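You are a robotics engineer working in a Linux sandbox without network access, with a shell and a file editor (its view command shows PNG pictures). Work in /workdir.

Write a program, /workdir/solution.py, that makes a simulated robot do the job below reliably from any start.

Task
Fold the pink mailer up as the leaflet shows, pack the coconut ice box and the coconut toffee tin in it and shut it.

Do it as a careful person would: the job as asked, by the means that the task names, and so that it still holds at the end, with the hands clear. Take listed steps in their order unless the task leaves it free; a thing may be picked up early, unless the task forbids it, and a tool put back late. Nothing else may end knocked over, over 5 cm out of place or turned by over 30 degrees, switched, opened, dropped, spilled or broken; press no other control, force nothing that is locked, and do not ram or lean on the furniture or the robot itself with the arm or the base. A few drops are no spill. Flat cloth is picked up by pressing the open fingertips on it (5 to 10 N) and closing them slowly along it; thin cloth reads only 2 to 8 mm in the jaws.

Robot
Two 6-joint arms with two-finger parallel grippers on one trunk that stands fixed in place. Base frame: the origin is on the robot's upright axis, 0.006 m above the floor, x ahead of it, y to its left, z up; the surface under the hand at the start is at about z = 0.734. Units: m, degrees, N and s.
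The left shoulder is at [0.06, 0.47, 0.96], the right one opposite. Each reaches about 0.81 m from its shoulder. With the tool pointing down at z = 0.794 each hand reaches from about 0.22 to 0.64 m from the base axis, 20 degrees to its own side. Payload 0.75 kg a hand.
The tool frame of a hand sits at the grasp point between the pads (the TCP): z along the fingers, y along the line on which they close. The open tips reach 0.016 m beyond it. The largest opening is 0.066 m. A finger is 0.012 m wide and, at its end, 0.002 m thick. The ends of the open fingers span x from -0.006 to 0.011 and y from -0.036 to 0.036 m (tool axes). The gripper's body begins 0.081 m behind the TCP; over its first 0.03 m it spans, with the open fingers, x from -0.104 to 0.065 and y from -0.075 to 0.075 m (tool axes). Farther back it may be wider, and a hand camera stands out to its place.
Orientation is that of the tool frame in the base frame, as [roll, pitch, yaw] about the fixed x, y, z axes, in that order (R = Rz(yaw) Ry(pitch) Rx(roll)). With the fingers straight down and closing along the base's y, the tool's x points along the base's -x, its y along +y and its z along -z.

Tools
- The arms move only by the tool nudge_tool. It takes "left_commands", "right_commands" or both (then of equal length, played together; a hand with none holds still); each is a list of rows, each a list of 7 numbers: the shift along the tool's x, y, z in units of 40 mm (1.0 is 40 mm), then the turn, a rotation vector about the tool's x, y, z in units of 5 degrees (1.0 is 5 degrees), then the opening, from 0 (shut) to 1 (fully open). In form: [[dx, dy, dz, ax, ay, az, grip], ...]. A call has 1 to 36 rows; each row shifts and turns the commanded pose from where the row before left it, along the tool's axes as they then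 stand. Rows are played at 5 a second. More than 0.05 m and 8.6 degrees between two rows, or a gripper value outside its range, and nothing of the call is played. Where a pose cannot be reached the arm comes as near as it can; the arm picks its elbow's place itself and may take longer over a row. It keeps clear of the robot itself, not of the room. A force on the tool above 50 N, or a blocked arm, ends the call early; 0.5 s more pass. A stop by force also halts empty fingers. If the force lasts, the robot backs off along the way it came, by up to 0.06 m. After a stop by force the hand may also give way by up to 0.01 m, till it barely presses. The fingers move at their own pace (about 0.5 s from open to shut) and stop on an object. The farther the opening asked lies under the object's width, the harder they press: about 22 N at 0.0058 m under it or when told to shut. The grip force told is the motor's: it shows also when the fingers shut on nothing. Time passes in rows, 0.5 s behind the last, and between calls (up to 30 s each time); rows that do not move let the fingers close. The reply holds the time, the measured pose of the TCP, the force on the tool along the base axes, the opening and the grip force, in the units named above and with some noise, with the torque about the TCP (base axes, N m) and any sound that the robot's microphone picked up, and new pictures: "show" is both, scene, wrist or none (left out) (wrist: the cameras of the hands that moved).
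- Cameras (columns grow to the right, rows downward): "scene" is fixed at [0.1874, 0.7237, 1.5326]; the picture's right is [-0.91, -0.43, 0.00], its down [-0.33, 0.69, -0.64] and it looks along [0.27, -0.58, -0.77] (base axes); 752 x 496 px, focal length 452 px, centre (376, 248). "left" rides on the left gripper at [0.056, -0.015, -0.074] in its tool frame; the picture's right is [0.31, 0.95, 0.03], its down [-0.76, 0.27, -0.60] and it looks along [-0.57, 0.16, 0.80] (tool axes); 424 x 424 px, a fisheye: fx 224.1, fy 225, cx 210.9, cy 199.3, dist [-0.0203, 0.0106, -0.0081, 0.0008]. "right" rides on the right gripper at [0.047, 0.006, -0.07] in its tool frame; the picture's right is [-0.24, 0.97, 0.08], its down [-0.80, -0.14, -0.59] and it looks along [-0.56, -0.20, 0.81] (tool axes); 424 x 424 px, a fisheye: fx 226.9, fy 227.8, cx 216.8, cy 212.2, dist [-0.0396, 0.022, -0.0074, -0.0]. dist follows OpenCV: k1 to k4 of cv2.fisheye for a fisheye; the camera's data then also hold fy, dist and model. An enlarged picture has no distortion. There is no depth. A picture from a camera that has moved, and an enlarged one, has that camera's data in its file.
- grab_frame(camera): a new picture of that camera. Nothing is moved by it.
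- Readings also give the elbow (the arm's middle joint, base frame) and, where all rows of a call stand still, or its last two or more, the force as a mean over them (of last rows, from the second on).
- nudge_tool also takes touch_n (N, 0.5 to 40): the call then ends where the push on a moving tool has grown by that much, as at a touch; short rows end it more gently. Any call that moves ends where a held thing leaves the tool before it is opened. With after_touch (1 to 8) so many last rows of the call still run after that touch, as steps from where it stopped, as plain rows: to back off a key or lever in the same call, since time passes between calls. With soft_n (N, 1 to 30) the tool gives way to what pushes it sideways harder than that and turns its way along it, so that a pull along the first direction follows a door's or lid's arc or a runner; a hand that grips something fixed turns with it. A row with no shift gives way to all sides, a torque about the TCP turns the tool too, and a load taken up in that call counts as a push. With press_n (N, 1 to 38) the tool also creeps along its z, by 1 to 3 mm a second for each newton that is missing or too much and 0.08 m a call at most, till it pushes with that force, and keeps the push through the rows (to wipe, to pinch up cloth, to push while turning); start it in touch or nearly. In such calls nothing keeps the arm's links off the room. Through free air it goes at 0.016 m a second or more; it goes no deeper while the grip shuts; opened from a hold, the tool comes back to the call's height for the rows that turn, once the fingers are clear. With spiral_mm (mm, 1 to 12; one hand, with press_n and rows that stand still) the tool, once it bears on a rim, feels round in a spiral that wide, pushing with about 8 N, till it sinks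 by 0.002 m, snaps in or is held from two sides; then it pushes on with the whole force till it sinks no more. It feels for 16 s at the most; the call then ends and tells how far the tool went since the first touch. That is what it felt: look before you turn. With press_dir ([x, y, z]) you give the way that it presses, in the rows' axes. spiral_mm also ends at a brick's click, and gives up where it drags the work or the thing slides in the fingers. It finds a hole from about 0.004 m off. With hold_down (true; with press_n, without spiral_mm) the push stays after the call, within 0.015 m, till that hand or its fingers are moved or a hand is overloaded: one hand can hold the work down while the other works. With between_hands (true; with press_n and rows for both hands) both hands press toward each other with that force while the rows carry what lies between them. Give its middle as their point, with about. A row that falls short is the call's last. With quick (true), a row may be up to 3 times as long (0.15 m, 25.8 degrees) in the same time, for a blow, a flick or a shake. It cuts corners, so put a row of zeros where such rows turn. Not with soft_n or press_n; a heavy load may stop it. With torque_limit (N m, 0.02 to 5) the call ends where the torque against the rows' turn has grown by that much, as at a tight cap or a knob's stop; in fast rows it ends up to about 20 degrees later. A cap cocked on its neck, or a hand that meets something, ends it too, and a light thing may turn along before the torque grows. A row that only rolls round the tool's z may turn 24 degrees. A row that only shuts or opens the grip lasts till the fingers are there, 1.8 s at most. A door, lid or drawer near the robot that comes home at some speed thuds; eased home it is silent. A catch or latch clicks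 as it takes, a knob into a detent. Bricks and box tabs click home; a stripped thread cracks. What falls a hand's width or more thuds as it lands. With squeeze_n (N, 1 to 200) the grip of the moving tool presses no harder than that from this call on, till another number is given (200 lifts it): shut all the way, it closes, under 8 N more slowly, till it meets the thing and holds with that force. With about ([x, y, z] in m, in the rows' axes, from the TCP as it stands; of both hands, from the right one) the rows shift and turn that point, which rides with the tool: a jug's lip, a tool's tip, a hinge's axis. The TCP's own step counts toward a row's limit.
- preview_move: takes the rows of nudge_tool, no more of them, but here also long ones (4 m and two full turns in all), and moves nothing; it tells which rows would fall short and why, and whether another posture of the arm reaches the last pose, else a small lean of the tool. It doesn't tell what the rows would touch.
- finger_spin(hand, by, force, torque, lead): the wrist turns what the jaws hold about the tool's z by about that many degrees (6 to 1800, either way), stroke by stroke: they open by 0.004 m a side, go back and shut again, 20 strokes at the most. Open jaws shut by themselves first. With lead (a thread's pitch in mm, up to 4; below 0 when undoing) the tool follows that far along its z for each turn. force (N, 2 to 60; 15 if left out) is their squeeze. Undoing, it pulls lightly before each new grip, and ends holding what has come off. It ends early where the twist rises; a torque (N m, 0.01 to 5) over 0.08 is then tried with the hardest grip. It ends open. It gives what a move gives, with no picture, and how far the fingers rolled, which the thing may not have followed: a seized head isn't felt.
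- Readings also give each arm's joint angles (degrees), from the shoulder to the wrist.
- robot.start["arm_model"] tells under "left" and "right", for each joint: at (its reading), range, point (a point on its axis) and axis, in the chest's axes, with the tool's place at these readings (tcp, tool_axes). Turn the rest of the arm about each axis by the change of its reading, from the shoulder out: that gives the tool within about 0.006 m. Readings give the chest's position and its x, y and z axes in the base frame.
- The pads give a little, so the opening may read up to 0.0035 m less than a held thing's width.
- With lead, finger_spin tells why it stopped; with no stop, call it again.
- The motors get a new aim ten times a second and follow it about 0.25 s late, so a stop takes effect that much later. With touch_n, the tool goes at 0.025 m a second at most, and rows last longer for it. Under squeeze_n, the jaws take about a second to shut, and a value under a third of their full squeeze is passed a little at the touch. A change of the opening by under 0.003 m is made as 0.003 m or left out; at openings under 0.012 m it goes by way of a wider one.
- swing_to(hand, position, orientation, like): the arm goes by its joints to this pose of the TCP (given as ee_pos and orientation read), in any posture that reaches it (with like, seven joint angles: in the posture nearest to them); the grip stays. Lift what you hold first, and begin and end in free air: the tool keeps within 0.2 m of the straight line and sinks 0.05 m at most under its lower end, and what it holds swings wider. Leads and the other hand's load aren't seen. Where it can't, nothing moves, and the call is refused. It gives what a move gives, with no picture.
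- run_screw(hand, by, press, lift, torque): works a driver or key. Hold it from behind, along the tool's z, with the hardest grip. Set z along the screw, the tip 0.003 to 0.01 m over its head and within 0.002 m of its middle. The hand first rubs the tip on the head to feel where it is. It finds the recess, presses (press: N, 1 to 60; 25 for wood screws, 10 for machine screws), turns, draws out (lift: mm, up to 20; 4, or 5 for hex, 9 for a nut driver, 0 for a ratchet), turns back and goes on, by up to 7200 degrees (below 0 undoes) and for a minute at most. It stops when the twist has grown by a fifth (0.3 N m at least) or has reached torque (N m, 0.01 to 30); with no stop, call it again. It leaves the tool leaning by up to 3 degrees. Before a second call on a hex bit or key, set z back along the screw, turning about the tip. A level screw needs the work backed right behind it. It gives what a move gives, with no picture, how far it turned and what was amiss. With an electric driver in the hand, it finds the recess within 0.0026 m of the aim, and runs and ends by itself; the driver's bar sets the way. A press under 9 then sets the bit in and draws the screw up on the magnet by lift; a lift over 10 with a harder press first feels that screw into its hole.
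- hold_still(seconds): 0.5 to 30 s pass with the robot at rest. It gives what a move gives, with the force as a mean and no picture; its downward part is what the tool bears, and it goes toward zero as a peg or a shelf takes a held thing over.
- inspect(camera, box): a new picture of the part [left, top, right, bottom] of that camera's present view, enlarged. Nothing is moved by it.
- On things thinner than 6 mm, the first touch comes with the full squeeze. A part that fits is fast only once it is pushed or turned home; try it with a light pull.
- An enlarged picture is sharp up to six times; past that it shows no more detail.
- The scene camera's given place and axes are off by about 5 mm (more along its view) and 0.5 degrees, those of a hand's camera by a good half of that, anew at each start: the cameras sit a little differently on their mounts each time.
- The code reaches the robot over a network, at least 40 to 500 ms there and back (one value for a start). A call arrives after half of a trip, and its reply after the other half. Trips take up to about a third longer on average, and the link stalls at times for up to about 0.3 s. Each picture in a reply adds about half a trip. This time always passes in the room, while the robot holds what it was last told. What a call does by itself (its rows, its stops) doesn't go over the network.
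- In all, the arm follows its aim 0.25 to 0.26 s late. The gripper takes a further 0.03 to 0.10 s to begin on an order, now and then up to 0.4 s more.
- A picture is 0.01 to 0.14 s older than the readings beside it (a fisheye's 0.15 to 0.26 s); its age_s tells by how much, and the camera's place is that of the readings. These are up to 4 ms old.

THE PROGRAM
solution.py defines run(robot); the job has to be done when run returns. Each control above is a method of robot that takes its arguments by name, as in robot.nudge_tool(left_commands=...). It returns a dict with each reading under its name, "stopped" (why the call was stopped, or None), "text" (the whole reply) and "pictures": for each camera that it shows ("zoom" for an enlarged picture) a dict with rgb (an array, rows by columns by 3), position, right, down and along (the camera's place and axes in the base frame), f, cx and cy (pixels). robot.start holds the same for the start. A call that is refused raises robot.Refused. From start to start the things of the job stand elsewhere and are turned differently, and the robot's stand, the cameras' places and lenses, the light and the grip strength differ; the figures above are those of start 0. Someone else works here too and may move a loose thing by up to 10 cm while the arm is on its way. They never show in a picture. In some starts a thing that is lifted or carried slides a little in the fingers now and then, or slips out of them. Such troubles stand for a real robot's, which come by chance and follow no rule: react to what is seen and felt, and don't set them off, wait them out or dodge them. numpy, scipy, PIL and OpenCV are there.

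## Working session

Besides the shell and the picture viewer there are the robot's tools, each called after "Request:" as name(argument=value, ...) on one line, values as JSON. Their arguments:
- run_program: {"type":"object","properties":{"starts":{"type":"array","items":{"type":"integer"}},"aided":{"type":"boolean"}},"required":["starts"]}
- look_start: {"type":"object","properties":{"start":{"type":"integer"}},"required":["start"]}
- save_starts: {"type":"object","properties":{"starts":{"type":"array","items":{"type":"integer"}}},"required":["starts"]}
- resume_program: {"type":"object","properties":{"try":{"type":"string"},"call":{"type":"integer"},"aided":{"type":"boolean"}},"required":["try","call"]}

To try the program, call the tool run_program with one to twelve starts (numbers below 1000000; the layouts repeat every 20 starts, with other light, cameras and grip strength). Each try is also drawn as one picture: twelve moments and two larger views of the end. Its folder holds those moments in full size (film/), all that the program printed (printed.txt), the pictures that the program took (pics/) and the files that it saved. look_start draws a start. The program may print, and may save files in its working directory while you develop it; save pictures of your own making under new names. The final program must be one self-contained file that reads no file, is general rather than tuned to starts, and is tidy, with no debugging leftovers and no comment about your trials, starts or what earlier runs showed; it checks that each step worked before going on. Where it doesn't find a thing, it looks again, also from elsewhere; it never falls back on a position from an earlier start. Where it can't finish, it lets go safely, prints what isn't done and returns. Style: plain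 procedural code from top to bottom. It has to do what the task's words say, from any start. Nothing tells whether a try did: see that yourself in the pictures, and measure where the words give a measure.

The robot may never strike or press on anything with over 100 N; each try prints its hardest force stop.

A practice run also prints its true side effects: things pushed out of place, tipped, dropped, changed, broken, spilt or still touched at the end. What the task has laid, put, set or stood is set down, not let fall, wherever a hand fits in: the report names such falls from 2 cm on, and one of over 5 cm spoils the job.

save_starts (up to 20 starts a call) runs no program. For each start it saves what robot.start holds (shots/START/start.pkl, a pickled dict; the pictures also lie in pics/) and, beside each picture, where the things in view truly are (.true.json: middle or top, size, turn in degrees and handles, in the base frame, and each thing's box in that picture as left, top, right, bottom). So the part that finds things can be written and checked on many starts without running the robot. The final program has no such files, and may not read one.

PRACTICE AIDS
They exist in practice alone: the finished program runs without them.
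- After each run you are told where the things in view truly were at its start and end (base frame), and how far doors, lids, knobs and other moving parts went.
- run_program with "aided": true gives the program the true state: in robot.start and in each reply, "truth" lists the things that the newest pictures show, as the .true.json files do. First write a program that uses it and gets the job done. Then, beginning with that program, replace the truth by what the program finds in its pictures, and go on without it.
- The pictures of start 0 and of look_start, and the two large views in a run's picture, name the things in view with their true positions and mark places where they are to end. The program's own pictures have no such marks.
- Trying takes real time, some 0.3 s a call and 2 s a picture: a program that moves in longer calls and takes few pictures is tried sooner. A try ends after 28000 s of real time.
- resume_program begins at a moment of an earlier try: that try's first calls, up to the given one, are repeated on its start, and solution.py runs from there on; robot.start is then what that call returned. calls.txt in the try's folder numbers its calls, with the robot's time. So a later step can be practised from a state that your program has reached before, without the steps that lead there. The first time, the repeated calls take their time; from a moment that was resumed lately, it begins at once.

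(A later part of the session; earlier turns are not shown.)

Request:
run_program(starts=[56,57,58,59,60,61,63,64], aided=true)

```text
start 56: the program ran to its end; ended at 1028 s after 550 calls; force stops 0; side effects: none; picture: runs/070_start56/film.png
truly, at the start (base frame, m): pink mailer middle [0.362, 0.114, 0.744], turned -97.0 degrees; coconut ice box middle [0.368, -0.241, 0.757], turned -92.0 degrees; pink mailer inside top [0.366, 0.114, 0.746], turned -97.0 degrees; coconut toffee tin middle [0.271, -0.255, 0.756], turned -99.0 degrees; pink mailer front wall middle [0.275, 0.124, 0.744], turned to 0.0 degrees (shut 90.0, open 0.0); pink mailer right outer wall middle [0.349, 0.0, 0.744], turned to -0.0 degrees (shut 90.0, open 0.0); pink mailer back wall middle [0.45, 0.104, 0.744], turned to -0.0 degrees (shut 90.0, open 0.0); pink mailer right front ear middle [0.264, 0.02, 0.744], turned to -0.0 degrees (shut 90.0, open 0.0); pink mailer right wall top middle [0.345, -0.035, 0.744], turned to 0.0 degrees (shut 90.0, open 0.0); pink mailer right back ear middle [0.436, 0.0, 0.744], turned to 0.0 degrees (shut 90.0, open 0.0); pink mailer left outer wall middle [0.376, 0.228, 0.744], turned to -0.0 degrees (shut 90.0, open 0.0); pink mailer left front ear middle [0.289, 0.229, 0.744], turned to -0.0 degrees (shut 90.0, open 0.0); pink mailer left back ear middle [0.461, 0.208, 0.744], turned to 0.0 degrees (shut 90.0, open 0.0); pink mailer right inner wall middle [0.341, -0.069, 0.744], turned to 0.0 degrees (shut 90.0, open 0.0); pink mailer left wall top middle [0.38, 0.263, 0.744], turned to 0.0 degrees (shut 90.0, open 0.0); pink mailer lid middle [0.536, 0.094, 0.744], turned to -0.0 degrees (shut 90.0, open 0.0)
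truly, at the end (base frame, m): pink mailer middle [0.389, 0.082, 0.744], turned -85.0 degrees; coconut ice box middle [0.386, 0.116, 0.756], turned -170.0 degrees; pink mailer inside top [0.393, 0.083, 0.746], turned -85.0 degrees; coconut toffee tin middle [0.395, 0.046, 0.755], turned 107.0 degrees; pink mailer left wall top middle [0.382, 0.162, 0.807], turned to 90.6 degrees (shut 90.0, open 0.0); black sweets tray middle [0.328, -0.245, 0.749], turned -70.0 degrees; pink mailer left outer wall middle [0.382, 0.166, 0.776], turned to 89.6 degrees (shut 90.0, open 0.0); pink mailer left lid wing middle [0.384, 0.154, 0.782], turned to 90.9 degrees (shut 90.0, open 0.0)
truly, parts that move: pink mailer front wall turns from 90 (shut) to 0 (open) degrees: 0 at the start, 0 to 143.5 on the way, 89.3 at the end; pink mailer right outer wall turns from 90 (shut) to 0 (open) degrees: -0 at the start, -0 to 90.4 on the way, 89.6 at the end; pink mailer back wall turns from 90 (shut) to 0 (open) degrees: -0 at the start, -0 to 143.7 on the way, 91 at the end; pink mailer right front ear turns from 90 (shut) to 0 (open) degrees: -0 at the start, -14.6 to 162.5 on the way, 89.5 at the end; pink mailer right wall top turns from 90 (shut) to 0 (open) degrees: 0 at the start, -0.1 to 98.9 on the way, 90.8 at the end; pink mailer right back ear turns from 90 (shut) to 0 (open) degrees: 0 at the start, -16.5 to 152.8 on the way, 89.5 at the end; pink mailer left outer wall turns from 90 (shut) to 0 (open) degrees: -0 at the start, -0 to 90.4 on the way, 89.6 at the end; pink mailer left front ear turns from 90 (shut) to 0 (open) degrees: -0 at the start, -34.9 to 160.6 on the way, 89.5 at the end
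The mailer is folded, packed and shut.

start 57: the program ran to its end; ended at 989 s after 543 calls; force stops 0; side effects: none; picture: runs/070_start57/film.png
truly, at the start (base frame, m): pink mailer middle [0.358, 0.13, 0.749], turned -66.0 degrees; coconut ice box middle [0.55, -0.178, 0.761], turned -154.0 degrees; pink mailer inside top [0.361, 0.131, 0.75], turned -66.0 degrees; coconut toffee tin middle [0.578, -0.299, 0.76], turned -114.0 degrees; pink mailer front wall middle [0.278, 0.094, 0.749], turned to 0.0 degrees (shut 90.0, open 0.0); pink mailer right front ear middle [0.322, -0.001, 0.749], turned to -0.0 degrees (shut 90.0, open 0.0); pink mailer left front ear middle [0.236, 0.19, 0.749], turned to -0.0 degrees (shut 90.0, open 0.0); pink mailer right outer wall middle [0.405, 0.025, 0.749], turned to -0.0 degrees (shut 90.0, open 0.0); pink mailer left outer wall middle [0.311, 0.235, 0.749], turned to -0.0 degrees (shut 90.0, open 0.0); pink mailer right wall top middle [0.419, -0.007, 0.749], turned to 0.0 degrees (shut 90.0, open 0.0); pink mailer back wall middle [0.438, 0.166, 0.749], turned to -0.0 degrees (shut 90.0, open 0.0); pink mailer left wall top middle [0.297, 0.267, 0.749], turned to 0.0 degrees (shut 90.0, open 0.0); pink mailer right inner wall middle [0.433, -0.038, 0.749], turned to 0.0 degrees (shut 90.0, open 0.0); pink mailer right back ear middle [0.48, 0.069, 0.749], turned to 0.0 degrees (shut 90.0, open 0.0); pink mailer left back ear middle [0.394, 0.261, 0.749], turned to 0.0 degrees (shut 90.0, open 0.0); pink mailer left inner wall middle [0.283, 0.298, 0.749], turned to 0.0 degrees (shut 90.0, open 0.0)
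truly, at the end (base frame, m): pink mailer middle [0.398, 0.082, 0.749], turned -86.0 degrees; coconut ice box middle [0.398, 0.118, 0.76], turned -169.0 degrees; pink mailer inside top [0.402, 0.082, 0.75], turned -86.0 degrees; coconut toffee tin middle [0.404, 0.054, 0.759], turned -118.0 degrees; pink mailer left wall top middle [0.392, 0.162, 0.812], turned to 92.0 degrees (shut 90.0, open 0.0); pink mailer left outer wall middle [0.392, 0.165, 0.78], turned to 89.6 degrees (shut 90.0, open 0.0); pink mailer left lid wing middle [0.393, 0.154, 0.786], turned to 89.3 degrees (shut 90.0, open 0.0); pink mailer left front ear middle [0.36, 0.159, 0.779], turned to 89.5 degrees (shut 90.0, open 0.0); pink mailer left inner wall middle [0.392, 0.158, 0.78], turned to 87.4 degrees (shut 90.0, open 0.0); black sweets tray middle [0.565, -0.228, 0.753], turned 11.0 degrees
truly, parts that move: pink mailer front wall turns from 90 (shut) to 0 (open) degrees: 0 at the start, 0 to 146.9 on the way, 89.3 at the end; pink mailer right front ear turns from 90 (shut) to 0 (open) degrees: -0 at the start, -24.5 to 161.7 on the way, 89.5 at the end; pink mailer left front ear turns from 90 (shut) to 0 (open) degrees: -0 at the start, -37.5 to 159.4 on the way, 89.5 at the end; pink mailer right outer wall turns from 90 (shut) to 0 (open) degrees: -0 at the start, -6 to 90.4 on the way, 89.6 at the end; pink mailer left outer wall turns from 90 (shut) to 0 (open) degrees: -0 at the start, -0 to 90.4 on the way, 89.6 at the end; pink mailer right wall top turns from 90 (shut) to 0 (open) degrees: 0 at the start, -0.1 to 99 on the way, 92.7 at the end; pink mailer back wall turns from 90 (shut) to 0 (open) degrees: -0 at the start, -0.2 to 146.6 on the way, 91.1 at the end; pink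 mailer left wall top turns from 90 (shut) to 0 (open) degrees: 0 at the start, 0 to 98.9 on the way, 92 at the end
The mailer is folded, packed and shut.

start 58: the program ran to its end; ended at 1067 s after 541 calls; force stops 0; side effects: none; picture: runs/070_start58/film.png
truly, at the start (base frame, m): pink mailer middle [0.323, 0.063, 0.733], turned -85.0 degrees; coconut ice box middle [0.456, -0.249, 0.745], turned -77.0 degrees; pink mailer inside top [0.327, 0.063, 0.734], turned -85.0 degrees; coconut toffee tin middle [0.392, -0.268, 0.745], turned -129.0 degrees; black sweets tray middle [0.434, -0.258, 0.737], turned -94.0 degrees; pink mailer right inner wall middle [0.34, -0.121, 0.733], turned to 0.0 degrees (shut 90.0, open 0.0); pink mailer right wall top middle [0.337, -0.087, 0.733], turned to 0.0 degrees (shut 90.0, open 0.0); pink mailer back wall middle [0.411, 0.071, 0.733], turned to -0.0 degrees (shut 90.0, open 0.0); pink mailer left outer wall middle [0.312, 0.177, 0.733], turned to -0.0 degrees (shut 90.0, open 0.0); pink mailer right outer wall middle [0.334, -0.052, 0.733], turned to -0.0 degrees (shut 90.0, open 0.0); pink mailer left back ear middle [0.399, 0.175, 0.733], turned to 0.0 degrees (shut 90.0, open 0.0); pink mailer front wall middle [0.236, 0.054, 0.733], turned to 0.0 degrees (shut 90.0, open 0.0); pink mailer right back ear middle [0.419, -0.034, 0.733], turned to 0.0 degrees (shut 90.0, open 0.0); pink mailer left wall top middle [0.309, 0.212, 0.733], turned to 0.0 degrees (shut 90.0, open 0.0); pink mailer left front ear middle [0.227, 0.159, 0.733], turned to -0.0 degrees (shut 90.0, open 0.0); pink mailer lid middle [0.497, 0.079, 0.733], turned to -0.0 degrees (shut 90.0, open 0.0)
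truly, at the end (base frame, m): pink mailer middle [0.396, 0.086, 0.733], turned -84.0 degrees; coconut ice box middle [0.396, 0.123, 0.744], turned -170.0 degrees; pink mailer inside top [0.4, 0.086, 0.734], turned -84.0 degrees; coconut toffee tin middle [0.401, 0.058, 0.744], turned -132.0 degrees; black sweets tray middle [0.434, -0.258, 0.737], turned -94.0 degrees; pink mailer left wall top middle [0.388, 0.166, 0.796], turned to 88.8 degrees (shut 90.0, open 0.0); pink mailer left outer wall middle [0.388, 0.169, 0.765], turned to 89.6 degrees (shut 90.0, open 0.0); pink mailer left lid wing middle [0.39, 0.158, 0.77], turned to 89.1 degrees (shut 90.0, open 0.0); pink mailer left front ear middle [0.356, 0.163, 0.763], turned to 89.5 degrees (shut 90.0, open 0.0)
truly, parts that move: pink mailer right inner wall turns from 90 (shut) to 0 (open) degrees: 0 at the start, 0 to 111.1 on the way, 88.5 at the end; pink mailer right wall top turns from 90 (shut) to 0 (open) degrees: 0 at the start, -0.1 to 98.3 on the way, 90.8 at the end; pink mailer back wall turns from 90 (shut) to 0 (open) degrees: -0 at the start, -0.2 to 150.4 on the way, 91 at the end; pink mailer left outer wall turns from 90 (shut) to 0 (open) degrees: -0 at the start, -0 to 90.4 on the way, 89.6 at the end; pink mailer right outer wall turns from 90 (shut) to 0 (open) degrees: -0 at the start, -3.3 to 90.4 on the way, 89.6 at the end; pink mailer left back ear turns from 90 (shut) to 0 (open) degrees: 0 at the start, -40.4 to 160.9 on the way, 89.5 at the end; pink mailer front wall turns from 90 (shut) to 0 (open) degrees: 0 at the start, 0 to 150.7 on the way, 89.3 at the end; pink mailer right back ear turns from 90 (shut) to 0 (open) degrees: 0 at the start, -37.7 to 159 on the way,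 89.5 at the end
The mailer is folded, packed and shut.

start 59: the program ran to its end; ended at 1017 s after 562 calls; force stops 0; side effects: none; picture: runs/070_start59/film.png
truly, at the start (base frame, m): pink mailer middle [0.317, -0.016, 0.749], turned -84.0 degrees; coconut ice box middle [0.492, -0.355, 0.762], turned -174.0 degrees; pink mailer inside top [0.321, -0.015, 0.751], turned -84.0 degrees; coconut toffee tin middle [0.428, -0.289, 0.762], turned -21.0 degrees; pink mailer back wall middle [0.405, -0.007, 0.749], turned to -0.0 degrees (shut 90.0, open 0.0); pink mailer left back ear middle [0.392, 0.098, 0.749], turned to 0.0 degrees (shut 90.0, open 0.0); pink mailer left outer wall middle [0.305, 0.099, 0.749], turned to -0.0 degrees (shut 90.0, open 0.0); pink mailer left wall top middle [0.301, 0.133, 0.749], turned to 0.0 degrees (shut 90.0, open 0.0); pink mailer front wall middle [0.23, -0.025, 0.749], turned to 0.0 degrees (shut 90.0, open 0.0); pink mailer lid middle [0.49, 0.002, 0.749], turned to -0.0 degrees (shut 90.0, open 0.0); pink mailer right back ear middle [0.414, -0.111, 0.749], turned to 0.0 degrees (shut 90.0, open 0.0); pink mailer left front ear middle [0.22, 0.08, 0.749], turned to -0.0 degrees (shut 90.0, open 0.0); pink mailer left lid wing middle [0.481, 0.097, 0.749], turned to 0.0 degrees (shut 90.0, open 0.0); pink mailer right outer wall middle [0.329, -0.13, 0.749], turned to -0.0 degrees (shut 90.0, open 0.0); pink mailer left inner wall middle [0.298, 0.168, 0.749], turned to 0.0 degrees (shut 90.0, open 0.0); pink mailer right lid wing middle [0.501, -0.092, 0.749], turned to 0.0 degrees (shut 90.0, open 0.0)
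truly, at the end (base frame, m): pink mailer middle [0.396, 0.082, 0.749], turned -85.0 degrees; coconut ice box middle [0.397, 0.115, 0.761], turned -173.0 degrees; pink mailer inside top [0.4, 0.082, 0.751], turned -85.0 degrees; coconut toffee tin middle [0.398, 0.052, 0.761], turned 35.0 degrees; black sweets tray middle [0.462, -0.313, 0.754], turned -149.0 degrees; pink mailer left wall top middle [0.389, 0.162, 0.812], turned to 92.6 degrees (shut 90.0, open 0.0); pink mailer left outer wall middle [0.389, 0.165, 0.781], turned to 89.6 degrees (shut 90.0, open 0.0); pink mailer left lid wing middle [0.391, 0.153, 0.787], turned to 90.5 degrees (shut 90.0, open 0.0); pink mailer left front ear middle [0.358, 0.159, 0.78], turned to 89.5 degrees (shut 90.0, open 0.0); pink mailer left inner wall middle [0.39, 0.158, 0.781], turned to 86.7 degrees (shut 90.0, open 0.0)
truly, parts that move: pink mailer back wall turns from 90 (shut) to 0 (open) degrees: -0 at the start, -0.2 to 148.8 on the way, 91.1 at the end; pink mailer left back ear turns from 90 (shut) to 0 (open) degrees: 0 at the start, -38.8 to 158 on the way, 89.5 at the end; pink mailer left outer wall turns from 90 (shut) to 0 (open) degrees: -0 at the start, -0 to 90.4 on the way, 89.6 at the end; pink mailer left wall top turns from 90 (shut) to 0 (open) degrees: 0 at the start, -0.1 to 99.4 on the way, 92.6 at the end; pink mailer front wall turns from 90 (shut) to 0 (open) degrees: 0 at the start, 0 to 149 on the way, 89.3 at the end; pink mailer lid turns from 90 (shut) to 0 (open) degrees: -0 at the start, -1.2 to 91.3 on the way, 91.3 at the end; pink mailer right back ear turns from 90 (shut) to 0 (open) degrees: 0 at the start, -30.5 to 159.8 on the way, 89.5 at the end; pink mailer left front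 ear turns from 90 (shut) to 0 (open) degrees: -0 at the start, -40 to 160.9 on the way, 89.5 at the end
The mailer is folded, packed and shut.

start 60: the program ran to its end; ended at 974 s after 549 calls; force stops 0; side effects: none; picture: runs/070_start60/film.png
truly, at the start (base frame, m): pink mailer middle [0.351, 0.272, 0.735], turned -67.0 degrees; coconut ice box middle [0.534, -0.185, 0.747], turned -163.0 degrees; pink mailer inside top [0.355, 0.274, 0.736], turned -67.0 degrees; coconut toffee tin middle [0.523, -0.086, 0.748], turned -93.0 degrees; pink mailer left back ear middle [0.389, 0.403, 0.735], turned to 0.0 degrees (shut 90.0, open 0.0); pink mailer back wall middle [0.432, 0.307, 0.735], turned to -0.0 degrees (shut 90.0, open 0.0); pink mailer left lid wing middle [0.474, 0.429, 0.735], turned to 0.0 degrees (shut 90.0, open 0.0); pink mailer left outer wall middle [0.306, 0.378, 0.735], turned to -0.0 degrees (shut 90.0, open 0.0); pink mailer lid middle [0.511, 0.341, 0.735], turned to -0.0 degrees (shut 90.0, open 0.0); pink mailer left wall top middle [0.292, 0.41, 0.735], turned to 0.0 degrees (shut 90.0, open 0.0); pink mailer left inner wall middle [0.279, 0.442, 0.735], turned to 0.0 degrees (shut 90.0, open 0.0); pink mailer right back ear middle [0.472, 0.21, 0.735], turned to 0.0 degrees (shut 90.0, open 0.0); pink mailer right lid wing middle [0.549, 0.253, 0.735], turned to 0.0 degrees (shut 90.0, open 0.0); pink mailer left front ear middle [0.23, 0.335, 0.735], turned to -0.0 degrees (shut 90.0, open 0.0); pink mailer tuck flap middle [0.587, 0.373, 0.735], turned to -0.0 degrees (shut 90.0, open 0.0); pink mailer front wall middle [0.27, 0.238, 0.735], turned to 0.0 degrees (shut 90.0, open 0.0)
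truly, at the end (base frame, m): pink mailer middle [0.401, 0.078, 0.735], turned -82.0 degrees; coconut ice box middle [0.401, 0.112, 0.746], turned -168.0 degrees; pink mailer inside top [0.405, 0.078, 0.736], turned -82.0 degrees; coconut toffee tin middle [0.408, 0.046, 0.747], turned 176.0 degrees; pink mailer left wall top middle [0.389, 0.157, 0.798], turned to 92.7 degrees (shut 90.0, open 0.0); pink mailer left outer wall middle [0.389, 0.16, 0.767], turned to 89.6 degrees (shut 90.0, open 0.0); pink mailer left lid wing middle [0.391, 0.149, 0.773], turned to 90.3 degrees (shut 90.0, open 0.0); pink mailer left inner wall middle [0.39, 0.153, 0.767], turned to 86.6 degrees (shut 90.0, open 0.0)
truly, parts that move: pink mailer left back ear turns from 90 (shut) to 0 (open) degrees: 0 at the start, -37.3 to 162 on the way, 89.5 at the end; pink mailer back wall turns from 90 (shut) to 0 (open) degrees: -0 at the start, -0.2 to 147.1 on the way, 91 at the end; pink mailer left lid wing turns from 90 (shut) to 0 (open) degrees: 0 at the start, 0 to 154.4 on the way, 90.3 at the end; pink mailer left outer wall turns from 90 (shut) to 0 (open) degrees: -0 at the start, -0 to 90.4 on the way, 89.6 at the end; pink mailer lid turns from 90 (shut) to 0 (open) degrees: -0 at the start, -6.1 to 91.3 on the way, 91.3 at the end; pink mailer left wall top turns from 90 (shut) to 0 (open) degrees: 0 at the start, -0.1 to 99.2 on the way, 92.7 at the end; pink mailer left inner wall turns from 90 (shut) to 0 (open) degrees: 0 at the start, -0.1 to 113.1 on the way, 86.6 at the end; pink mailer right back ear turns from 90 (shut) to 0 (open) degrees: 0 at the start, -26 to 158.2 on the way, 89.5 at the end
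The mailer is folded, packed and shut.

start 61: the program ran to its end; ended at 966 s after 552 calls; force stops 0; side effects: none; picture: runs/070_start61/film.png
truly, at the start (base frame, m): pink mailer middle [0.305, 0.019, 0.741], turned -109.0 degrees; coconut ice box middle [0.367, -0.392, 0.753], turned -161.0 degrees; pink mailer inside top [0.309, 0.018, 0.743], turned -109.0 degrees; coconut toffee tin middle [0.418, -0.315, 0.753], turned 25.0 degrees; black sweets tray middle [0.38, -0.362, 0.746], turned 149.0 degrees; pink mailer front wall middle [0.222, 0.047, 0.741], turned to 0.0 degrees (shut 90.0, open 0.0); pink mailer right outer wall middle [0.268, -0.09, 0.741], turned to -0.0 degrees (shut 90.0, open 0.0); pink mailer back wall middle [0.389, -0.009, 0.741], turned to -0.0 degrees (shut 90.0, open 0.0); pink mailer right front ear middle [0.189, -0.052, 0.741], turned to -0.0 degrees (shut 90.0, open 0.0); pink mailer right back ear middle [0.354, -0.108, 0.741], turned to 0.0 degrees (shut 90.0, open 0.0); pink mailer right wall top middle [0.257, -0.123, 0.741], turned to 0.0 degrees (shut 90.0, open 0.0); pink mailer left outer wall middle [0.342, 0.128, 0.741], turned to -0.0 degrees (shut 90.0, open 0.0); pink mailer left front ear middle [0.257, 0.147, 0.741], turned to -0.0 degrees (shut 90.0, open 0.0); pink mailer left back ear middle [0.421, 0.091, 0.741], turned to 0.0 degrees (shut 90.0, open 0.0); pink mailer right inner wall middle [0.246, -0.155, 0.741], turned to 0.0 degrees (shut 90.0, open 0.0); pink mailer left wall top middle [0.353, 0.161, 0.741], turned to 0.0 degrees (shut 90.0, open 0.0)
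truly, at the end (base frame, m): pink mailer middle [0.399, 0.083, 0.741], turned -85.0 degrees; coconut ice box middle [0.398, 0.113, 0.752], turned 9.0 degrees; pink mailer inside top [0.403, 0.084, 0.743], turned -85.0 degrees; coconut toffee tin middle [0.402, 0.05, 0.752], turned 51.0 degrees; black sweets tray middle [0.38, -0.362, 0.746], turned 149.0 degrees; pink mailer left wall top middle [0.393, 0.163, 0.804], turned to 89.5 degrees (shut 90.0, open 0.0); pink mailer left outer wall middle [0.392, 0.167, 0.773], turned to 89.6 degrees (shut 90.0, open 0.0); pink mailer left lid wing middle [0.394, 0.155, 0.779], turned to 89.9 degrees (shut 90.0, open 0.0)
truly, parts that move: pink mailer front wall turns from 90 (shut) to 0 (open) degrees: 0 at the start, 0 to 147.1 on the way, 89.3 at the end; pink mailer right outer wall turns from 90 (shut) to 0 (open) degrees: -0 at the start, -2.8 to 90.5 on the way, 89.6 at the end; pink mailer back wall turns from 90 (shut) to 0 (open) degrees: -0 at the start, -1.2 to 147.2 on the way, 91.1 at the end; pink mailer right front ear turns from 90 (shut) to 0 (open) degrees: -0 at the start, -24.9 to 161.7 on the way, 89.5 at the end; pink mailer right back ear turns from 90 (shut) to 0 (open) degrees: 0 at the start, -26.4 to 155.3 on the way, 89.5 at the end; pink mailer right wall top turns from 90 (shut) to 0 (open) degrees: 0 at the start, -0.1 to 98.8 on the way, 90.5 at the end; pink mailer left outer wall turns from 90 (shut) to 0 (open) degrees: -0 at the start, -0 to 90.4 on the way, 89.6 at the end; pink mailer left front ear turns from 90 (shut) to 0 (open) degrees: -0 at the start, -37.7 to 160.7 on the way, 89.5 at the end
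The mailer is folded, packed and shut.

start 63: the program ran to its end; ended at 1132 s after 548 calls; force stops 0; side effects: none; picture: runs/070_start63/film.png
truly, at the start (base frame, m): pink mailer middle [0.318, 0.143, 0.738], turned -70.0 degrees; coconut ice box middle [0.49, -0.18, 0.751], turned 14.0 degrees; pink mailer inside top [0.321, 0.144, 0.739], turned -70.0 degrees; coconut toffee tin middle [0.458, -0.097, 0.75], turned 123.0 degrees; black sweets tray middle [0.465, -0.15, 0.742], turned -166.0 degrees; pink mailer right inner wall middle [0.38, -0.031, 0.738], turned to 0.0 degrees (shut 90.0, open 0.0); pink mailer right wall top middle [0.368, 0.002, 0.738], turned to 0.0 degrees (shut 90.0, open 0.0); pink mailer back wall middle [0.401, 0.173, 0.738], turned to -0.0 degrees (shut 90.0, open 0.0); pink mailer front wall middle [0.235, 0.113, 0.738], turned to 0.0 degrees (shut 90.0, open 0.0); pink mailer right outer wall middle [0.356, 0.035, 0.738], turned to -0.0 degrees (shut 90.0, open 0.0); pink mailer left outer wall middle [0.279, 0.251, 0.738], turned to -0.0 degrees (shut 90.0, open 0.0); pink mailer right back ear middle [0.435, 0.073, 0.738], turned to 0.0 degrees (shut 90.0, open 0.0); pink mailer left back ear middle [0.364, 0.271, 0.738], turned to 0.0 degrees (shut 90.0, open 0.0); pink mailer right front ear middle [0.272, 0.015, 0.738], turned to -0.0 degrees (shut 90.0, open 0.0); pink mailer left front ear middle [0.201, 0.212, 0.738], turned to -0.0 degrees (shut 90.0, open 0.0); pink mailer left wall top middle [0.267, 0.284, 0.738], turned to 0.0 degrees (shut 90.0, open 0.0)
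truly, at the end (base frame, m): pink mailer middle [0.397, 0.086, 0.738], turned -85.0 degrees; coconut ice box middle [0.396, 0.118, 0.75], turned -171.0 degrees; pink mailer inside top [0.4, 0.086, 0.739], turned -85.0 degrees; coconut toffee tin middle [0.398, 0.052, 0.749], turned -61.0 degrees; pink mailer left wall top middle [0.389, 0.166, 0.801], turned to 93.8 degrees (shut 90.0, open 0.0); pink mailer left lid wing middle [0.389, 0.158, 0.78], turned to 89.0 degrees (shut 90.0, open 0.0); pink mailer left outer wall middle [0.389, 0.169, 0.77], turned to 89.6 degrees (shut 90.0, open 0.0); pink mailer left inner wall middle [0.39, 0.162, 0.77], turned to 85.6 degrees (shut 90.0, open 0.0); mailer leaflet middle [0.7, 0.318, 0.869], turned -84.0 degrees
truly, parts that move: pink mailer right inner wall turns from 90 (shut) to 0 (open) degrees: 0 at the start, -0.1 to 113.5 on the way, 86.6 at the end; pink mailer right wall top turns from 90 (shut) to 0 (open) degrees: 0 at the start, -0.1 to 99 on the way, 92.7 at the end; pink mailer back wall turns from 90 (shut) to 0 (open) degrees: -0 at the start, -0.2 to 143.9 on the way, 90.9 at the end; pink mailer front wall turns from 90 (shut) to 0 (open) degrees: 0 at the start, -0.1 to 145.8 on the way, 89.3 at the end; pink mailer right outer wall turns from 90 (shut) to 0 (open) degrees: -0 at the start, -6.3 to 90.5 on the way, 89.6 at the end; pink mailer left outer wall turns from 90 (shut) to 0 (open) degrees: -0 at the start, -0 to 90.4 on the way, 89.6 at the end; pink mailer right back ear turns from 90 (shut) to 0 (open) degrees: 0 at the start, -16 to 152.9 on the way, 89.5 at the end; pink mailer left back ear turns from 90 (shut) to 0 (open) degrees: 0 at the start, -34.1 to 157.5 on the way, 89.5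 at the end
The mailer is folded, packed and shut.

start 64: the program ran to its end; ended at 591 s after 314 calls; force stops 2, the hardest at 59 N; side effects: none; picture: runs/070_start64/film.png
truly, at the start (base frame, m): pink mailer middle [0.318, 0.199, 0.74], turned -71.0 degrees; coconut ice box middle [0.446, -0.172, 0.752], turned -95.0 degrees; pink mailer inside top [0.322, 0.2, 0.741], turned -71.0 degrees; coconut toffee tin middle [0.357, -0.174, 0.751], turned -47.0 degrees; pink mailer back wall middle [0.401, 0.227, 0.74], turned to -0.0 degrees (shut 90.0, open 0.0); pink mailer left back ear middle [0.367, 0.326, 0.74], turned to 0.0 degrees (shut 90.0, open 0.0); pink mailer left outer wall middle [0.281, 0.308, 0.74], turned to -0.0 degrees (shut 90.0, open 0.0); pink mailer right back ear middle [0.433, 0.127, 0.74], turned to 0.0 degrees (shut 90.0, open 0.0); pink mailer right outer wall middle [0.354, 0.09, 0.74], turned to -0.0 degrees (shut 90.0, open 0.0); pink mailer front wall middle [0.235, 0.171, 0.74], turned to 0.0 degrees (shut 90.0, open 0.0); black sweets tray middle [0.401, -0.175, 0.744], turned -74.0 degrees; pink mailer lid middle [0.483, 0.255, 0.74], turned to -0.0 degrees (shut 90.0, open 0.0); pink mailer left wall top middle [0.27, 0.341, 0.74], turned to 0.0 degrees (shut 90.0, open 0.0); pink mailer right wall top middle [0.366, 0.057, 0.74], turned to 0.0 degrees (shut 90.0, open 0.0); pink mailer left front ear middle [0.202, 0.271, 0.74], turned to -0.0 degrees (shut 90.0, open 0.0); pink mailer left lid wing middle [0.453, 0.345, 0.74], turned to 0.0 degrees (shut 90.0, open 0.0)
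truly, at the end (base frame, m): pink mailer middle [0.489, 0.124, 0.74], turned 151.0 degrees; coconut ice box middle [0.446, -0.172, 0.752], turned -95.0 degrees; pink mailer inside top [0.487, 0.121, 0.742], turned 151.0 degrees; coconut toffee tin middle [0.357, -0.174, 0.751], turned -47.0 degrees; pink mailer right front ear middle [0.435, 0.239, 0.767], turned to -21.5 degrees (shut 90.0, open 0.0); pink mailer right lid wing middle [0.368, 0.103, 0.856], turned to 0.6 degrees (shut 90.0, open 0.0); pink mailer right inner wall middle [0.329, 0.215, 0.741], turned to 1.1 degrees (shut 90.0, open 0.0); pink mailer right wall top middle [0.358, 0.198, 0.74], turned to 1.0 degrees (shut 90.0, open 0.0); black sweets tray middle [0.401, -0.175, 0.744], turned -74.0 degrees; pink mailer right outer wall middle [0.389, 0.181, 0.74], turned to 0.0 degrees (shut 90.0, open 0.0); pink mailer tuck flap middle [0.444, 0.044, 0.937], turned to -0.0 degrees (shut 90.0, open 0.0); pink mailer front wall middle [0.521, 0.181, 0.77], turned to 74.5 degrees (shut 90.0, open 0.0)
truly, parts that move: pink mailer back wall turns from 90 (shut) to 0 (open) degrees: -0 at the start, -0.2 to 152.3 on the way, 79.6 at the end; pink mailer left back ear turns from 90 (shut) to 0 (open) degrees: 0 at the start, -42.8 to 92.4 on the way, -4.6 at the end; pink mailer left outer wall turns from 90 (shut) to 0 (open) degrees: -0 at the start, -1 to 2.2 on the way, 0.4 at the end; pink mailer right back ear turns from 90 (shut) to 0 (open) degrees: 0 at the start, -44.3 to 0.5 on the way, -21.4 at the end; pink mailer right outer wall turns from 90 (shut) to 0 (open) degrees: -0 at the start, -8.2 to 0.8 on the way, 0 at the end; pink mailer front wall turns from 90 (shut) to 0 (open) degrees: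 0 at the start, 0 to 152.4 on the way, 74.5 at the end; pink mailer lid turns from 90 (shut) to 0 (open) degrees: -0 at the start, -0.2 to 0.2 on the way, 0.2 at the end; pink mailer left wall top turns from 90 (shut) to 0 (open) degrees: 0 at the start, -0.1 to 1.2 on the way, 0.8 at the end
Trouble at "fold the left front ear in": an arm was stopped on its way.
Trouble at "fold the left front ear in": an arm was stopped on its way.
Trouble at "fold the left front ear in": the mailer does not look as expected.
Trouble at "fold the left front ear in": the mailer does not look as expected.
Not done: fold the left front ear in; fold the left back ear in; fold the right front ear in; fold the right back ear in; straighten the back wall; fold the right walls; press the right walls home; fold the left walls; press the left walls home; set the mailer ready for packing; pack the coconut ice box; pack the coconut toffee tin; fold the tuck flap; fold the right wing in; fold the left wing in; shut the lid.
```

```bash
cd /workdir; ./S 070; ./R 070
```

```text
== 070_start56 ['0.79'] {'shift_blank': 0, 'lift_ear': 3} roll 4 looks 46 0 ice 3.9 33.1 4 tin 3. -36.9  
== 070_start57 ['0.74'] {} roll 4 looks 46 0 ice 4.5 33.5 7 tin 4.2 -29.7  
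== 070_start58 ['0.93'] {} roll 4 looks 46 0 ice 5. 34.8 5 tin 1.9 -28.  
== 070_start59 ['0.86'] {} roll 4 looks 52 10 ice 5.4 30.4 3 tin 0.6 -30.9  
== 070_start60 ['0.81'] {} roll 4 looks 46 0 ice 5.5 32.3 4 tin 1.4 -34.5  
== 070_start61 ['0.6'] {} roll 4 looks 49 5 ice 4.9 30.2 4 tin -0.3 -34.8  
== 070_start63 ['0.81'] {} roll 4 looks 46 0 ice 7. 31.6 4 tin 0.3 -34.5  
== 070_start64 ['0.53'] {'shift_blank': 5, 'fold_ear': 2, 'raise_side': 0, 'fold_wing': 0, 'crease_tuck': 0, 'shut_lid': 0, 'grip_sweet': 0, 'lower_sweet': 0, 'square_back_wall': 0, 'seat_side': 0} roll 0 looks 31 10 ice None tin None RO=0 RBE=-21 RW=1 back=80 LBE=-5 RT=1 LFE=-1 RFE=-22 front=74 LT=1 RI=1
      ! 221 ['stopped in row 15 (left hand): the force on the tool passed its limit at 59 N (the readings are from after the stop); the commanded pose is now the measured one']
   TROUBLE 222 RuntimeError('an arm was stopped on its way') ['turn_in_ear', 'fold_ear', 'move', 'play']
      ! 257 ['stopped in row 14 (left hand): the force on the tool passed its limit at 59 N (the readings are from after the stop); the commanded pose is now the measured one']
   TROUBLE 258 RuntimeError('an arm was stopped on its way') ['turn_in_ear', 'fold_ear', 'move', 'play']
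      ! 263 ['heard: thud']
   TROUBLE 285 RuntimeError('the mailer does not look as expected') ['turn_in_ear', 'slide_to', 'hold_front_wall', 'look']
   TROUBLE 305 RuntimeError('the mailer does not look as expected') ['turn_in_ear', 'slide_to', 'hold_front_wall', 'look']
```

```bash
cd /workdir && J=1 ./T 64 55 266 070 | cut -c1-220 | grep -v '^$' | tail -150
```

```text
STEP 1 at 58 find the tray
FIND 61 tray [401.6 -178.7 749.7] in mailer [-40.6 -380.6] turn -3 w 155.9 q 1.00
STEP 2 at 63 stand the back wall up
73 shift_blank l [0 73 14] e[-1 -1 0] F[-2 1 4] w58.0 [23 20 149 115 31 17]
74 shift_blank l [0 73 3] e[0 -1 1] F[-4 6 9] w57.7 [23 23 148 118 32 13]
75 shift_blank l [-1 74 3] e[-1 -1 1] F[-5 3 11] w35.4 [23 23 148 118 31 14]
76 shift_blank l [0 73 8] e[1 1 1] F[3 -2 -6] w33.9 [23 21 149 116 31 15]
! 77 ['stopped in row 4 (left hand): the held thing left the tool; the commanded pose is now the measured one']
79 carry l [-22 -6 8] e[0 0 -1] F[-2 3 3] w29.0 [33 27 132 84 32 39]
80 shift_blank l [0 73 52] e[-1 -2 -1] F[4 -2 -3] w58.0 [33 18 132 72 33 54]
82 go_and_open l [-60 135 180] e[0 0 0] F[-1 0 -1] w66.1 [51 -24 143 -4 35 4]
  T84 @318,195,17
91 shift_blank l [0 71 14] e[-1 0 0] F[-3 2 2] w58.0 [24 21 147 111 30 20]
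92 shift_blank l [0 71 3] e[0 -1 3] F[-6 17 24] w58.0 [24 23 147 115 31 15]
93 shift_blank l [-1 71 4] e[-1 -1 2] F[1 -2 4] w33.9 [24 23 147 115 32 15]
! 94 ['stopped in row 2 (left hand): the held thing left the tool; the commanded pose is now the measured one']
95 shift_blank l [0 71 8] e[-1 0 1] F[2 -1 -3] w29.3 [24 22 147 114 31 17]
96 shift_blank l [0 71 52] e[-2 0 -1] F[2 -2 -4] w58.3 [24 11 148 95 28 39]
100 go_and_open l [-60 135 180] e[0 -1 1] F[1 -1 0] w66.1 [56 -35 150 -20 43 38]
  T102 @315,194,17
106 shift_blank l [0 75 14] e[-1 -1 0] F[-2 2 3] w58.0 [24 20 148 113 31 18]
107 shift_blank l [0 75 3] e[0 -2 2] F[-3 0 6] w58.0 [23 23 148 117 32 14]
108 shift_blank l [-1 75 4] e[-1 -1 1] F[-1 -2 4] w33.9 [23 23 148 116 32 15]
109 shift_blank l [0 75 8] e[-2 0 -1] F[2 -3 -4] w33.9 [24 22 148 116 31 15]
! 110 ['stopped in row 13 (left hand): the held thing left the tool; the commanded pose is now the measured one']
111 carry l [-17 0 8] e[-2 -1 0] F[-1 1 1] w29.0 [33 27 132 84 32 39]
112 shift_blank l [0 75 52] e[-2 0 -1] F[2 -2 -3] w58.0 [33 18 133 72 33 53]
114 go_and_open l [-60 135 180] e[0 0 0] F[0 0 -1] w66.1 [51 -24 143 -4 36 4]
  T116 @298,124,0
118 pin_blank r [0 -140 19] e[0 1 -1] F[-2 -4 2] w55.4 [53 36 103 57 25 -89]
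119 pin_blank r [0 -140 3] e[0 2 3] F[-6 -11 10] w54.8 [53 38 103 61 24 -92]
120 pin_blank r [-4 -144 -5] e[4 6 11] F[2 7 12] w55.4 [53 38 103 61 25 -93]
125 lift_ear l [82 108 20] e[0 0 1] F[-4 2 1] w66.1 [30 27 114 22 36 10]
126 lift_ear l [82 108 4] e[0 -1 5] F[-7 6 13] w66.1 [30 29 114 23 34 8]
127 lift_ear l [82 93 10] e[0 7 -1] F[-7 12 7] w66.1 [31 29 112 22 35 11]
128 lift_ear l [82 50 58] e[0 -4 6] F[-5 3 9] w65.8 [37 26 105 17 43 23]
129 lift_ear l [82 136 96] e[-1 -1 -1] F[4 -1 -2] w66.1 [26 15 115 18 47 12]
136 grip_ear l [86 97 21] e[1 -1 0] F[-3 3 2] w2.0 [17 44 95 -135 -68 157]
138 raise_wall l [35 100 28] e[1 -1 4] F[3 -1 4] w2.9 [24 24 141 -65 -35 -67]
  T140  back=152 LBE=-42 RBE=-44
141 raise_wall l [56 106 31] e[-1 0 1] F[-3 0 5] w1.7 [10 38 127 -90 -61 15]
142 release_ear l [56 190 91] e[0 0 -1] F[4 0 -4] w65.5 [-6 27 130 -109 -67 24]
  T147  back=90 RBE=-24
STEP 3 at 147 make room for the front wall
148 unpin_blank r [0 -140 23] e[0 0 0] F[1 4 -3] w55.4 [53 35 103 56 25 -87]
149 unpin_blank r [0 -220 93] e[0 1 1] F[2 4 -2] w66.1 [46 18 118 52 31 -88]
156 grip_ear l [57 106 31] e[0 -2 -1] F[-2 0 3] w1.7 [10 39 128 91 64 -164]
157 make_room_in_front l [56 106 31] e[-1 -2 -1] F[-4 0 4] w1.7 [10 39 127 91 64 -165]
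158 carry l [209 95 31] e[-2 0 -1] F[-7 1 2] w1.7 [8 60 70 61 83 -130]
159 release_ear l [56 190 91] e[0 0 0] F[0 0 -3] w65.5 [0 57 63 56 94 -125]
  T162 @425,131,-14
STEP 4 at 162 stand the front wall up
167 pin_blank r [0 -140 19] e[0 0 0] F[-3 -4 2] w55.4 [46 45 84 45 36 -80]
168 pin_blank r [0 -140 3] e[1 1 3] F[-3 -9 7] w55.1 [46 47 83 47 35 -82]
169 pin_blank r [-3 -146 -7] e[4 7 13] F[-1 2 14] w55.1 [46 47 84 47 34 -82]
174 lift_ear l [-82 108 20] e[0 0 0] F[-3 0 2] w65.5 [26 26 116 23 39 -8]
175 lift_ear l [-82 108 4] e[0 -1 5] F[-10 4 17] w65.5 [26 28 115 24 38 -10]
176 lift_ear l [-82 93 10] e[1 7 -1] F[-5 8 2] w66.1 [28 28 115 23 38 -7]
177 lift_ear l [-82 50 58] e[0 2 0] F[-4 2 1] w65.8 [35 23 111 19 44 5]
178 lift_ear l [-82 136 96] e[-1 2 0] F[0 -1 -4] w65.5 [22 15 114 18 52 -6]
  T181  LFE=42
185 grip_ear l [-86 98 20] e[0 0 0] F[-3 2 5] w1.7 [16 30 139 -64 -42 -102]
187 raise_wall l [-35 100 28] e[0 1 4] F[-8 3 6] w2.6 [14 43 93 -136 -67 130]
  T189 @428,132,-15 front=152 LFE=-43 LBE=-5 RFE=-44
190 raise_wall l [-56 106 31] e[3 2 -1] F[4 0 0] w2.0 [6 45 108 -111 -69 28]
191 release_ear l [-56 190 91] e[0 0 0] F[1 1 -2] w65.5 [-6 37 105 -123 -79 35]
  T194  front=89 LFE=-2 RFE=-24
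STEP 5 at 194 fold the left front ear in
201 grip_front_wall l [-56 56 75] e[-1 0 1] F[-6 1 2] w49.6 [25 25 108 39 51 71]
202 grip_front_wall l [-56 38 45] e[0 0 0] F[-4 3 5] w2.3 [27 30 108 43 47 69]
203 unpin_blank r [0 -140 23] e[0 0 2] F[3 6 -4] w55.4 [46 45 84 44 36 -79]
204 unpin_blank r [0 -220 93] e[2 1 1] F[2 4 -3] w66.1 [40 27 102 45 39 -84]
205 carry l [-116 29 45] e[1 0 0] F[5 -1 -3] w2.3 [33 20 128 61 29 69]
206 release_front_wall l [-56 143 123] e[1 -1 -1] F[4 -1 -2] w65.8 [15 0 135 42 46 74]
  T209 @382,153,2
211 pin_blank r [0 -140 19] e[1 1 -1] F[-4 -3 2] w55.1 [47 47 80 43 36 -77]
212 pin_blank r [0 -140 3] e[1 1 3] F[-5 -6 7] w54.8 [47 49 80 44 35 -78]
213 pin_blank r [-5 -146 -8] e[6 6 14] F[0 2 14] w55.1 [47 48 80 44 34 -78]
  T216  back=87
220 fold_ear l [-94 114 28] e[0 0 0] F[-2 0 3] w0.0 [9 29 144 93 55 -171]
! 221 ['stopped in row 15 (left hand): the force on the tool passed its limit at 59 N (the readings are from after the stop); the commanded pose is now the measured one']
222 fold_ear l [-45 108 26] e[0 0 0] F[0 0 0] w52.5 [9 32 135 89 55 -164]
TROUBLE 222 RuntimeError('an arm was stopped on its way') ['turn_in_ear', 'fold_ear', 'move', 'play']
  T223 @390,150,0 front=93 LFE=47
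224 withdraw l [-45 108 29] e[-1 0 0] F[3 0 -5] w62.6 [9 31 136 89 55 -163]
225 withdraw l [-46 160 67] e[1 0 0] F[3 0 -4] w62.6 [-2 22 138 74 59 -156]
226 withdraw l [-46 160 197] e[-1 1 0] F[0 0 -3] w62.6 [-3 -3 134 60 69 -126]
229 withdraw r [3 -142 10] e[5 5 16] F[1 1 -3] w65.5 [47 47 80 43 35 -77]
230 withdraw r [4 -178 64] e[4 4 14] F[5 4 -3] w65.5 [44 37 88 42 39 -78]
231 withdraw r [4 -178 194] e[1 1 14] F[0 0 -2] w65.5 [44 25 81 32 54 -62]
STEP 5 at 233 fold the left front ear in
235 go_and_open l [-60 135 180] e[0 0 -1] F[1 1 3] w65.5 [32 -16 137 8 35 -18]
  T237 @401,153,-4 LFE=9
239 grip_front_wall l [-56 56 75] e[-1 2 -1] F[-3 1 1] w50.2 [26 17 123 47 40 73]
240 grip_front_wall l [-56 38 45] e[-1 -1 0] F[-3 4 6] w2.3 [30 23 122 52 36 69]
241 carry l [-79 15 45] e[0 1 0] F[4 -1 -3] w2.3 [36 20 126 59 28 73]
242 release_front_wall l [-56 143 123] e[0 0 -2] F[4 -1 -3] w65.5 [18 1 135 42 44 77]
  T245 @383,140,3 front=89
247 pin_blank r [0 -140 19] e[-1 0 0] F[-3 -3 2] w55.4 [46 46 83 44 36 -79]
248 pin_blank r [0 -140 3] e[0 1 3] F[-6 -8 7] w55.1 [46 47 83 46 35 -81]
249 pin_blank r [-6 -145 -7] e[6 6 14] F[2 3 9] w56.0 [46 47 83 46 35 -81]
256 fold_ear l [-94 114 28] e[0 -1 0] F[-2 1 3] w0.0 [13 29 145 98 55 -171]
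! 257 ['stopped in row 14 (left hand): the force on the tool passed its limit at 59 N (the readings are from after the stop); the commanded pose is now the measured one']
258 fold_ear l [-51 112 27] e[1 0 0] F[0 0 2] w51.3 [11 31 137 93 54 -165]
TROUBLE 258 RuntimeError('an arm was stopped on its way') ['turn_in_ear', 'fold_ear', 'move', 'play']
  T259 @387,138,1 front=94 LFE=41
260 withdraw l [-50 112 30] e[-1 1 -1] F[3 0 -5] w60.9 [11 30 137 93 54 -165]
261 withdraw l [-50 165 68] e[-3 -3 0] F[4 -5 -6] w60.9 [0 21 140 78 57 -158]
262 withdraw l [-50 165 198] e[0 1 -1] F[1 0 -4] w60.9 [0 -4 136 61 67 -125]
! 263 ['heard: thud']
265 withdraw r [3 -138 18] e[5 4 14] F[-1 0 -2] w65.5 [46 45 82 44 35 -79]
266 withdraw r [4 -174 72] e[4 4 14] F[3 4 -3] w65.5 [43 35 89 43 39 -79]
```

```bash
cd /workdir && ./P 070_start64 216 266 3 500; ls runs/070_start64/film | head -20; grep -n '^22[0-3] \|^25[6-8] ' runs/070_start64/calls.txt | cut -c1-400; grep '  cal' runs/070_start64/log.txt; cat my/clear.py
```

```text
[223, 259]
00_0s.png
01_26s.png
02_51s.png
03_83s.png
04_109s.png
05_147s.png
06_185s.png
07_235s.png
08_297s.png
09_401s.png
10_498s.png
11_591s.png
220:220 434.8 s nudge_tool
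221:221 438.5 s nudge_tool
222:222 440.0 s swing_to
223:223 440.3 s inspect
256:256 501.6 s nudge_tool
257:257 505.1 s nudge_tool
258:258 506.6 s swing_to
  cal 8 [-0.1  0.  -0.   1.7 -1.7  0.3] [-1.7 -0.  -2.   0.2 -0.1 -0.1]
  cal 9 [-0.3  0.2 -0.2 -0.6  0.8 -2.6] [-2.3  1.8  3.5  0.2  0.1  0.1]
from scipy.spatial import ConvexHull
import itertools
def hand_parts(hand,gap):
    def box(x,y,s): return [(a,b,16-c) for a in x for b in y for c in s]
    P={}
    for f in (1,-1):
        g=gap/2
        P['f%+d'%f]=[(3+k*w,f*(g+t),16-s) for s,w,T in ((0,3,2),(8,7,6),(45,19,22),(66,21,30),(97,21,42)) for k in (1,-1) for t in (0,T)]
    P['body']=box((-22,22),(-75,75),(97,122))+box((-40,30),(-30,30),(97,127))
    P['motor']=box((-27,27),(-27,27),(127,240))
    P['cam']=box((-110,-62),(-22,22),(112,150))+box((-40,),(-15,15),(125,150))
    y=-15 if hand=='left' else 6
    P['eye']=box((35,66),(y-12,y+12),(80,105))
    return {k:np.array(v,float) for k,v in P.items()}
_H={}
def hulls(hand,gap):
    k=(hand,round(gap))
    if k not in _H: _H[k]={n:ConvexHull(p).equations for n,p in hand_parts(*k).items()}
    return _H[k]
def _grid():
    G={}
    for n,(_,_,_,o) in PANELS.items():
        o=np.array(o);pts=[a+(b-a)*t for a,b in zip(o,np.roll(o,-1,0)) for t in np.linspace(0,1,int(norm(b-a)/3)+2)]
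        pts+=[(u,v) for u in np.arange(o[:,0].min(),o[:,0].max(),4) for v in np.arange(o[:,1].min(),o[:,1].max(),4) if cv2.pointPolygonTest(np.float32(o),(u,v),False)>0]
        G[n]=np.c_[np.array(pts),np.full(len(pts),1.5)]
    return G
GRID=_grid()
def clearance(hand,wp,folds,below=10):
    """list of (part,panel,mm) closer than below"""
    T=inv(wp[0]);PP=panel_poses(folds);out=[]
    for n,g in GRID.items():
        p=apply(T@PP[n],g)
        for k,e in hulls(hand,wp[1]).items():
            d=(p@e[:,:3].T+e[:,3]).max(1).min()-1.5
            if d<below: out.append(f'{k}/{short(n)}:{d:.0f}')
    for k,p in hand_parts(hand,wp[1]).items():
        d=apply(wp[0],p)[:,2].min()
        if d<below: out.append(f'{k}/table:{d:.0f}')
    return ' '.join(out)
def between(wl,wr):
    best=(1e9,)
    for k,p in hand_parts('left',wl[1]).items():
        p=np.array([a+(b-a)*t for a,b in itertools.combinations(p,2) for t in (0,.25,.5,.75,1)]);p=apply(inv(wr[0])@wl[0],p)
        for j,e in hulls('right',wr[1]).items(): best=min(best,(round((p@e[:,:3].T+e[:,3]).max(1).min()),k,j))
    return best
def draw(img,pic,cam,tool,hand,gap,col=(0,255,0)):
    for k,p in hand_parts(hand,gap).items():
        px=project(pic,apply(inv(cam)@tool,p));cv2.polylines(img,[cv2.convexHull(np.int32(px))],True,col,1)
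def view(items,folds,az=200,el=25,size=330,scale=.75,centre=(0,0,90)):
    img=np.full((size,size,3),255,np.uint8);d=np.array([cos(az)*cos(el),sin(az)*cos(el),sin(el)]);r=np.array([-sin(az),cos(az),0]);u=np.cross(d,r)
    pr=lambda p:np.int32(np.c_[(p-centre)@r,-(p-centre)@u]*scale+size/2)
    L=[]
    for n,P in panel_poses(folds).items():
        p=apply(P,np.c_[PANELS[n][3],np.full(len(PANELS[n][3]),1.5)]);s=.6+.4*abs(P[:3,2]@d);L.append(((p@d).mean(),pr(p),(170*s,160*s,250*s)))
    for h,wp in items:
        for k,p in hand_parts(h,wp[1]).items():
            p=apply(wp[0],p);L.append(((p@d).mean(),cv2.convexHull(pr(p))[:,0],(120,170,120) if h=='left' else (190,150,110)))
    for _,px,c in sorted(L,key=lambda x:x[0]):
        o=img.copy();cv2.fillPoly(o,[px],c);img=cv2.addWeighted(o,.75,img,.25,0);cv2.polylines(img,[px],True,(0,0,0),1)
    return img
BOX={k:90 for k in PANELS if k not in('floor','lid','tuck','left wing','right wing')}
def minclear(hand,wp,folds,skip=()):
    c=[(int(x.split(':')[1]),x) for x in clearance(hand,wp,folds,40).split() if not any(s in x for s in skip)]
    return min(c) if c else (40,'')
def state(run,n):
    a,w,*_=pickle.load(open(glob.glob(f'/workdir/runs/{run}*')[0]+f'/st/{n}.pkl','rb'));arms.update(a);world.update(w)
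```

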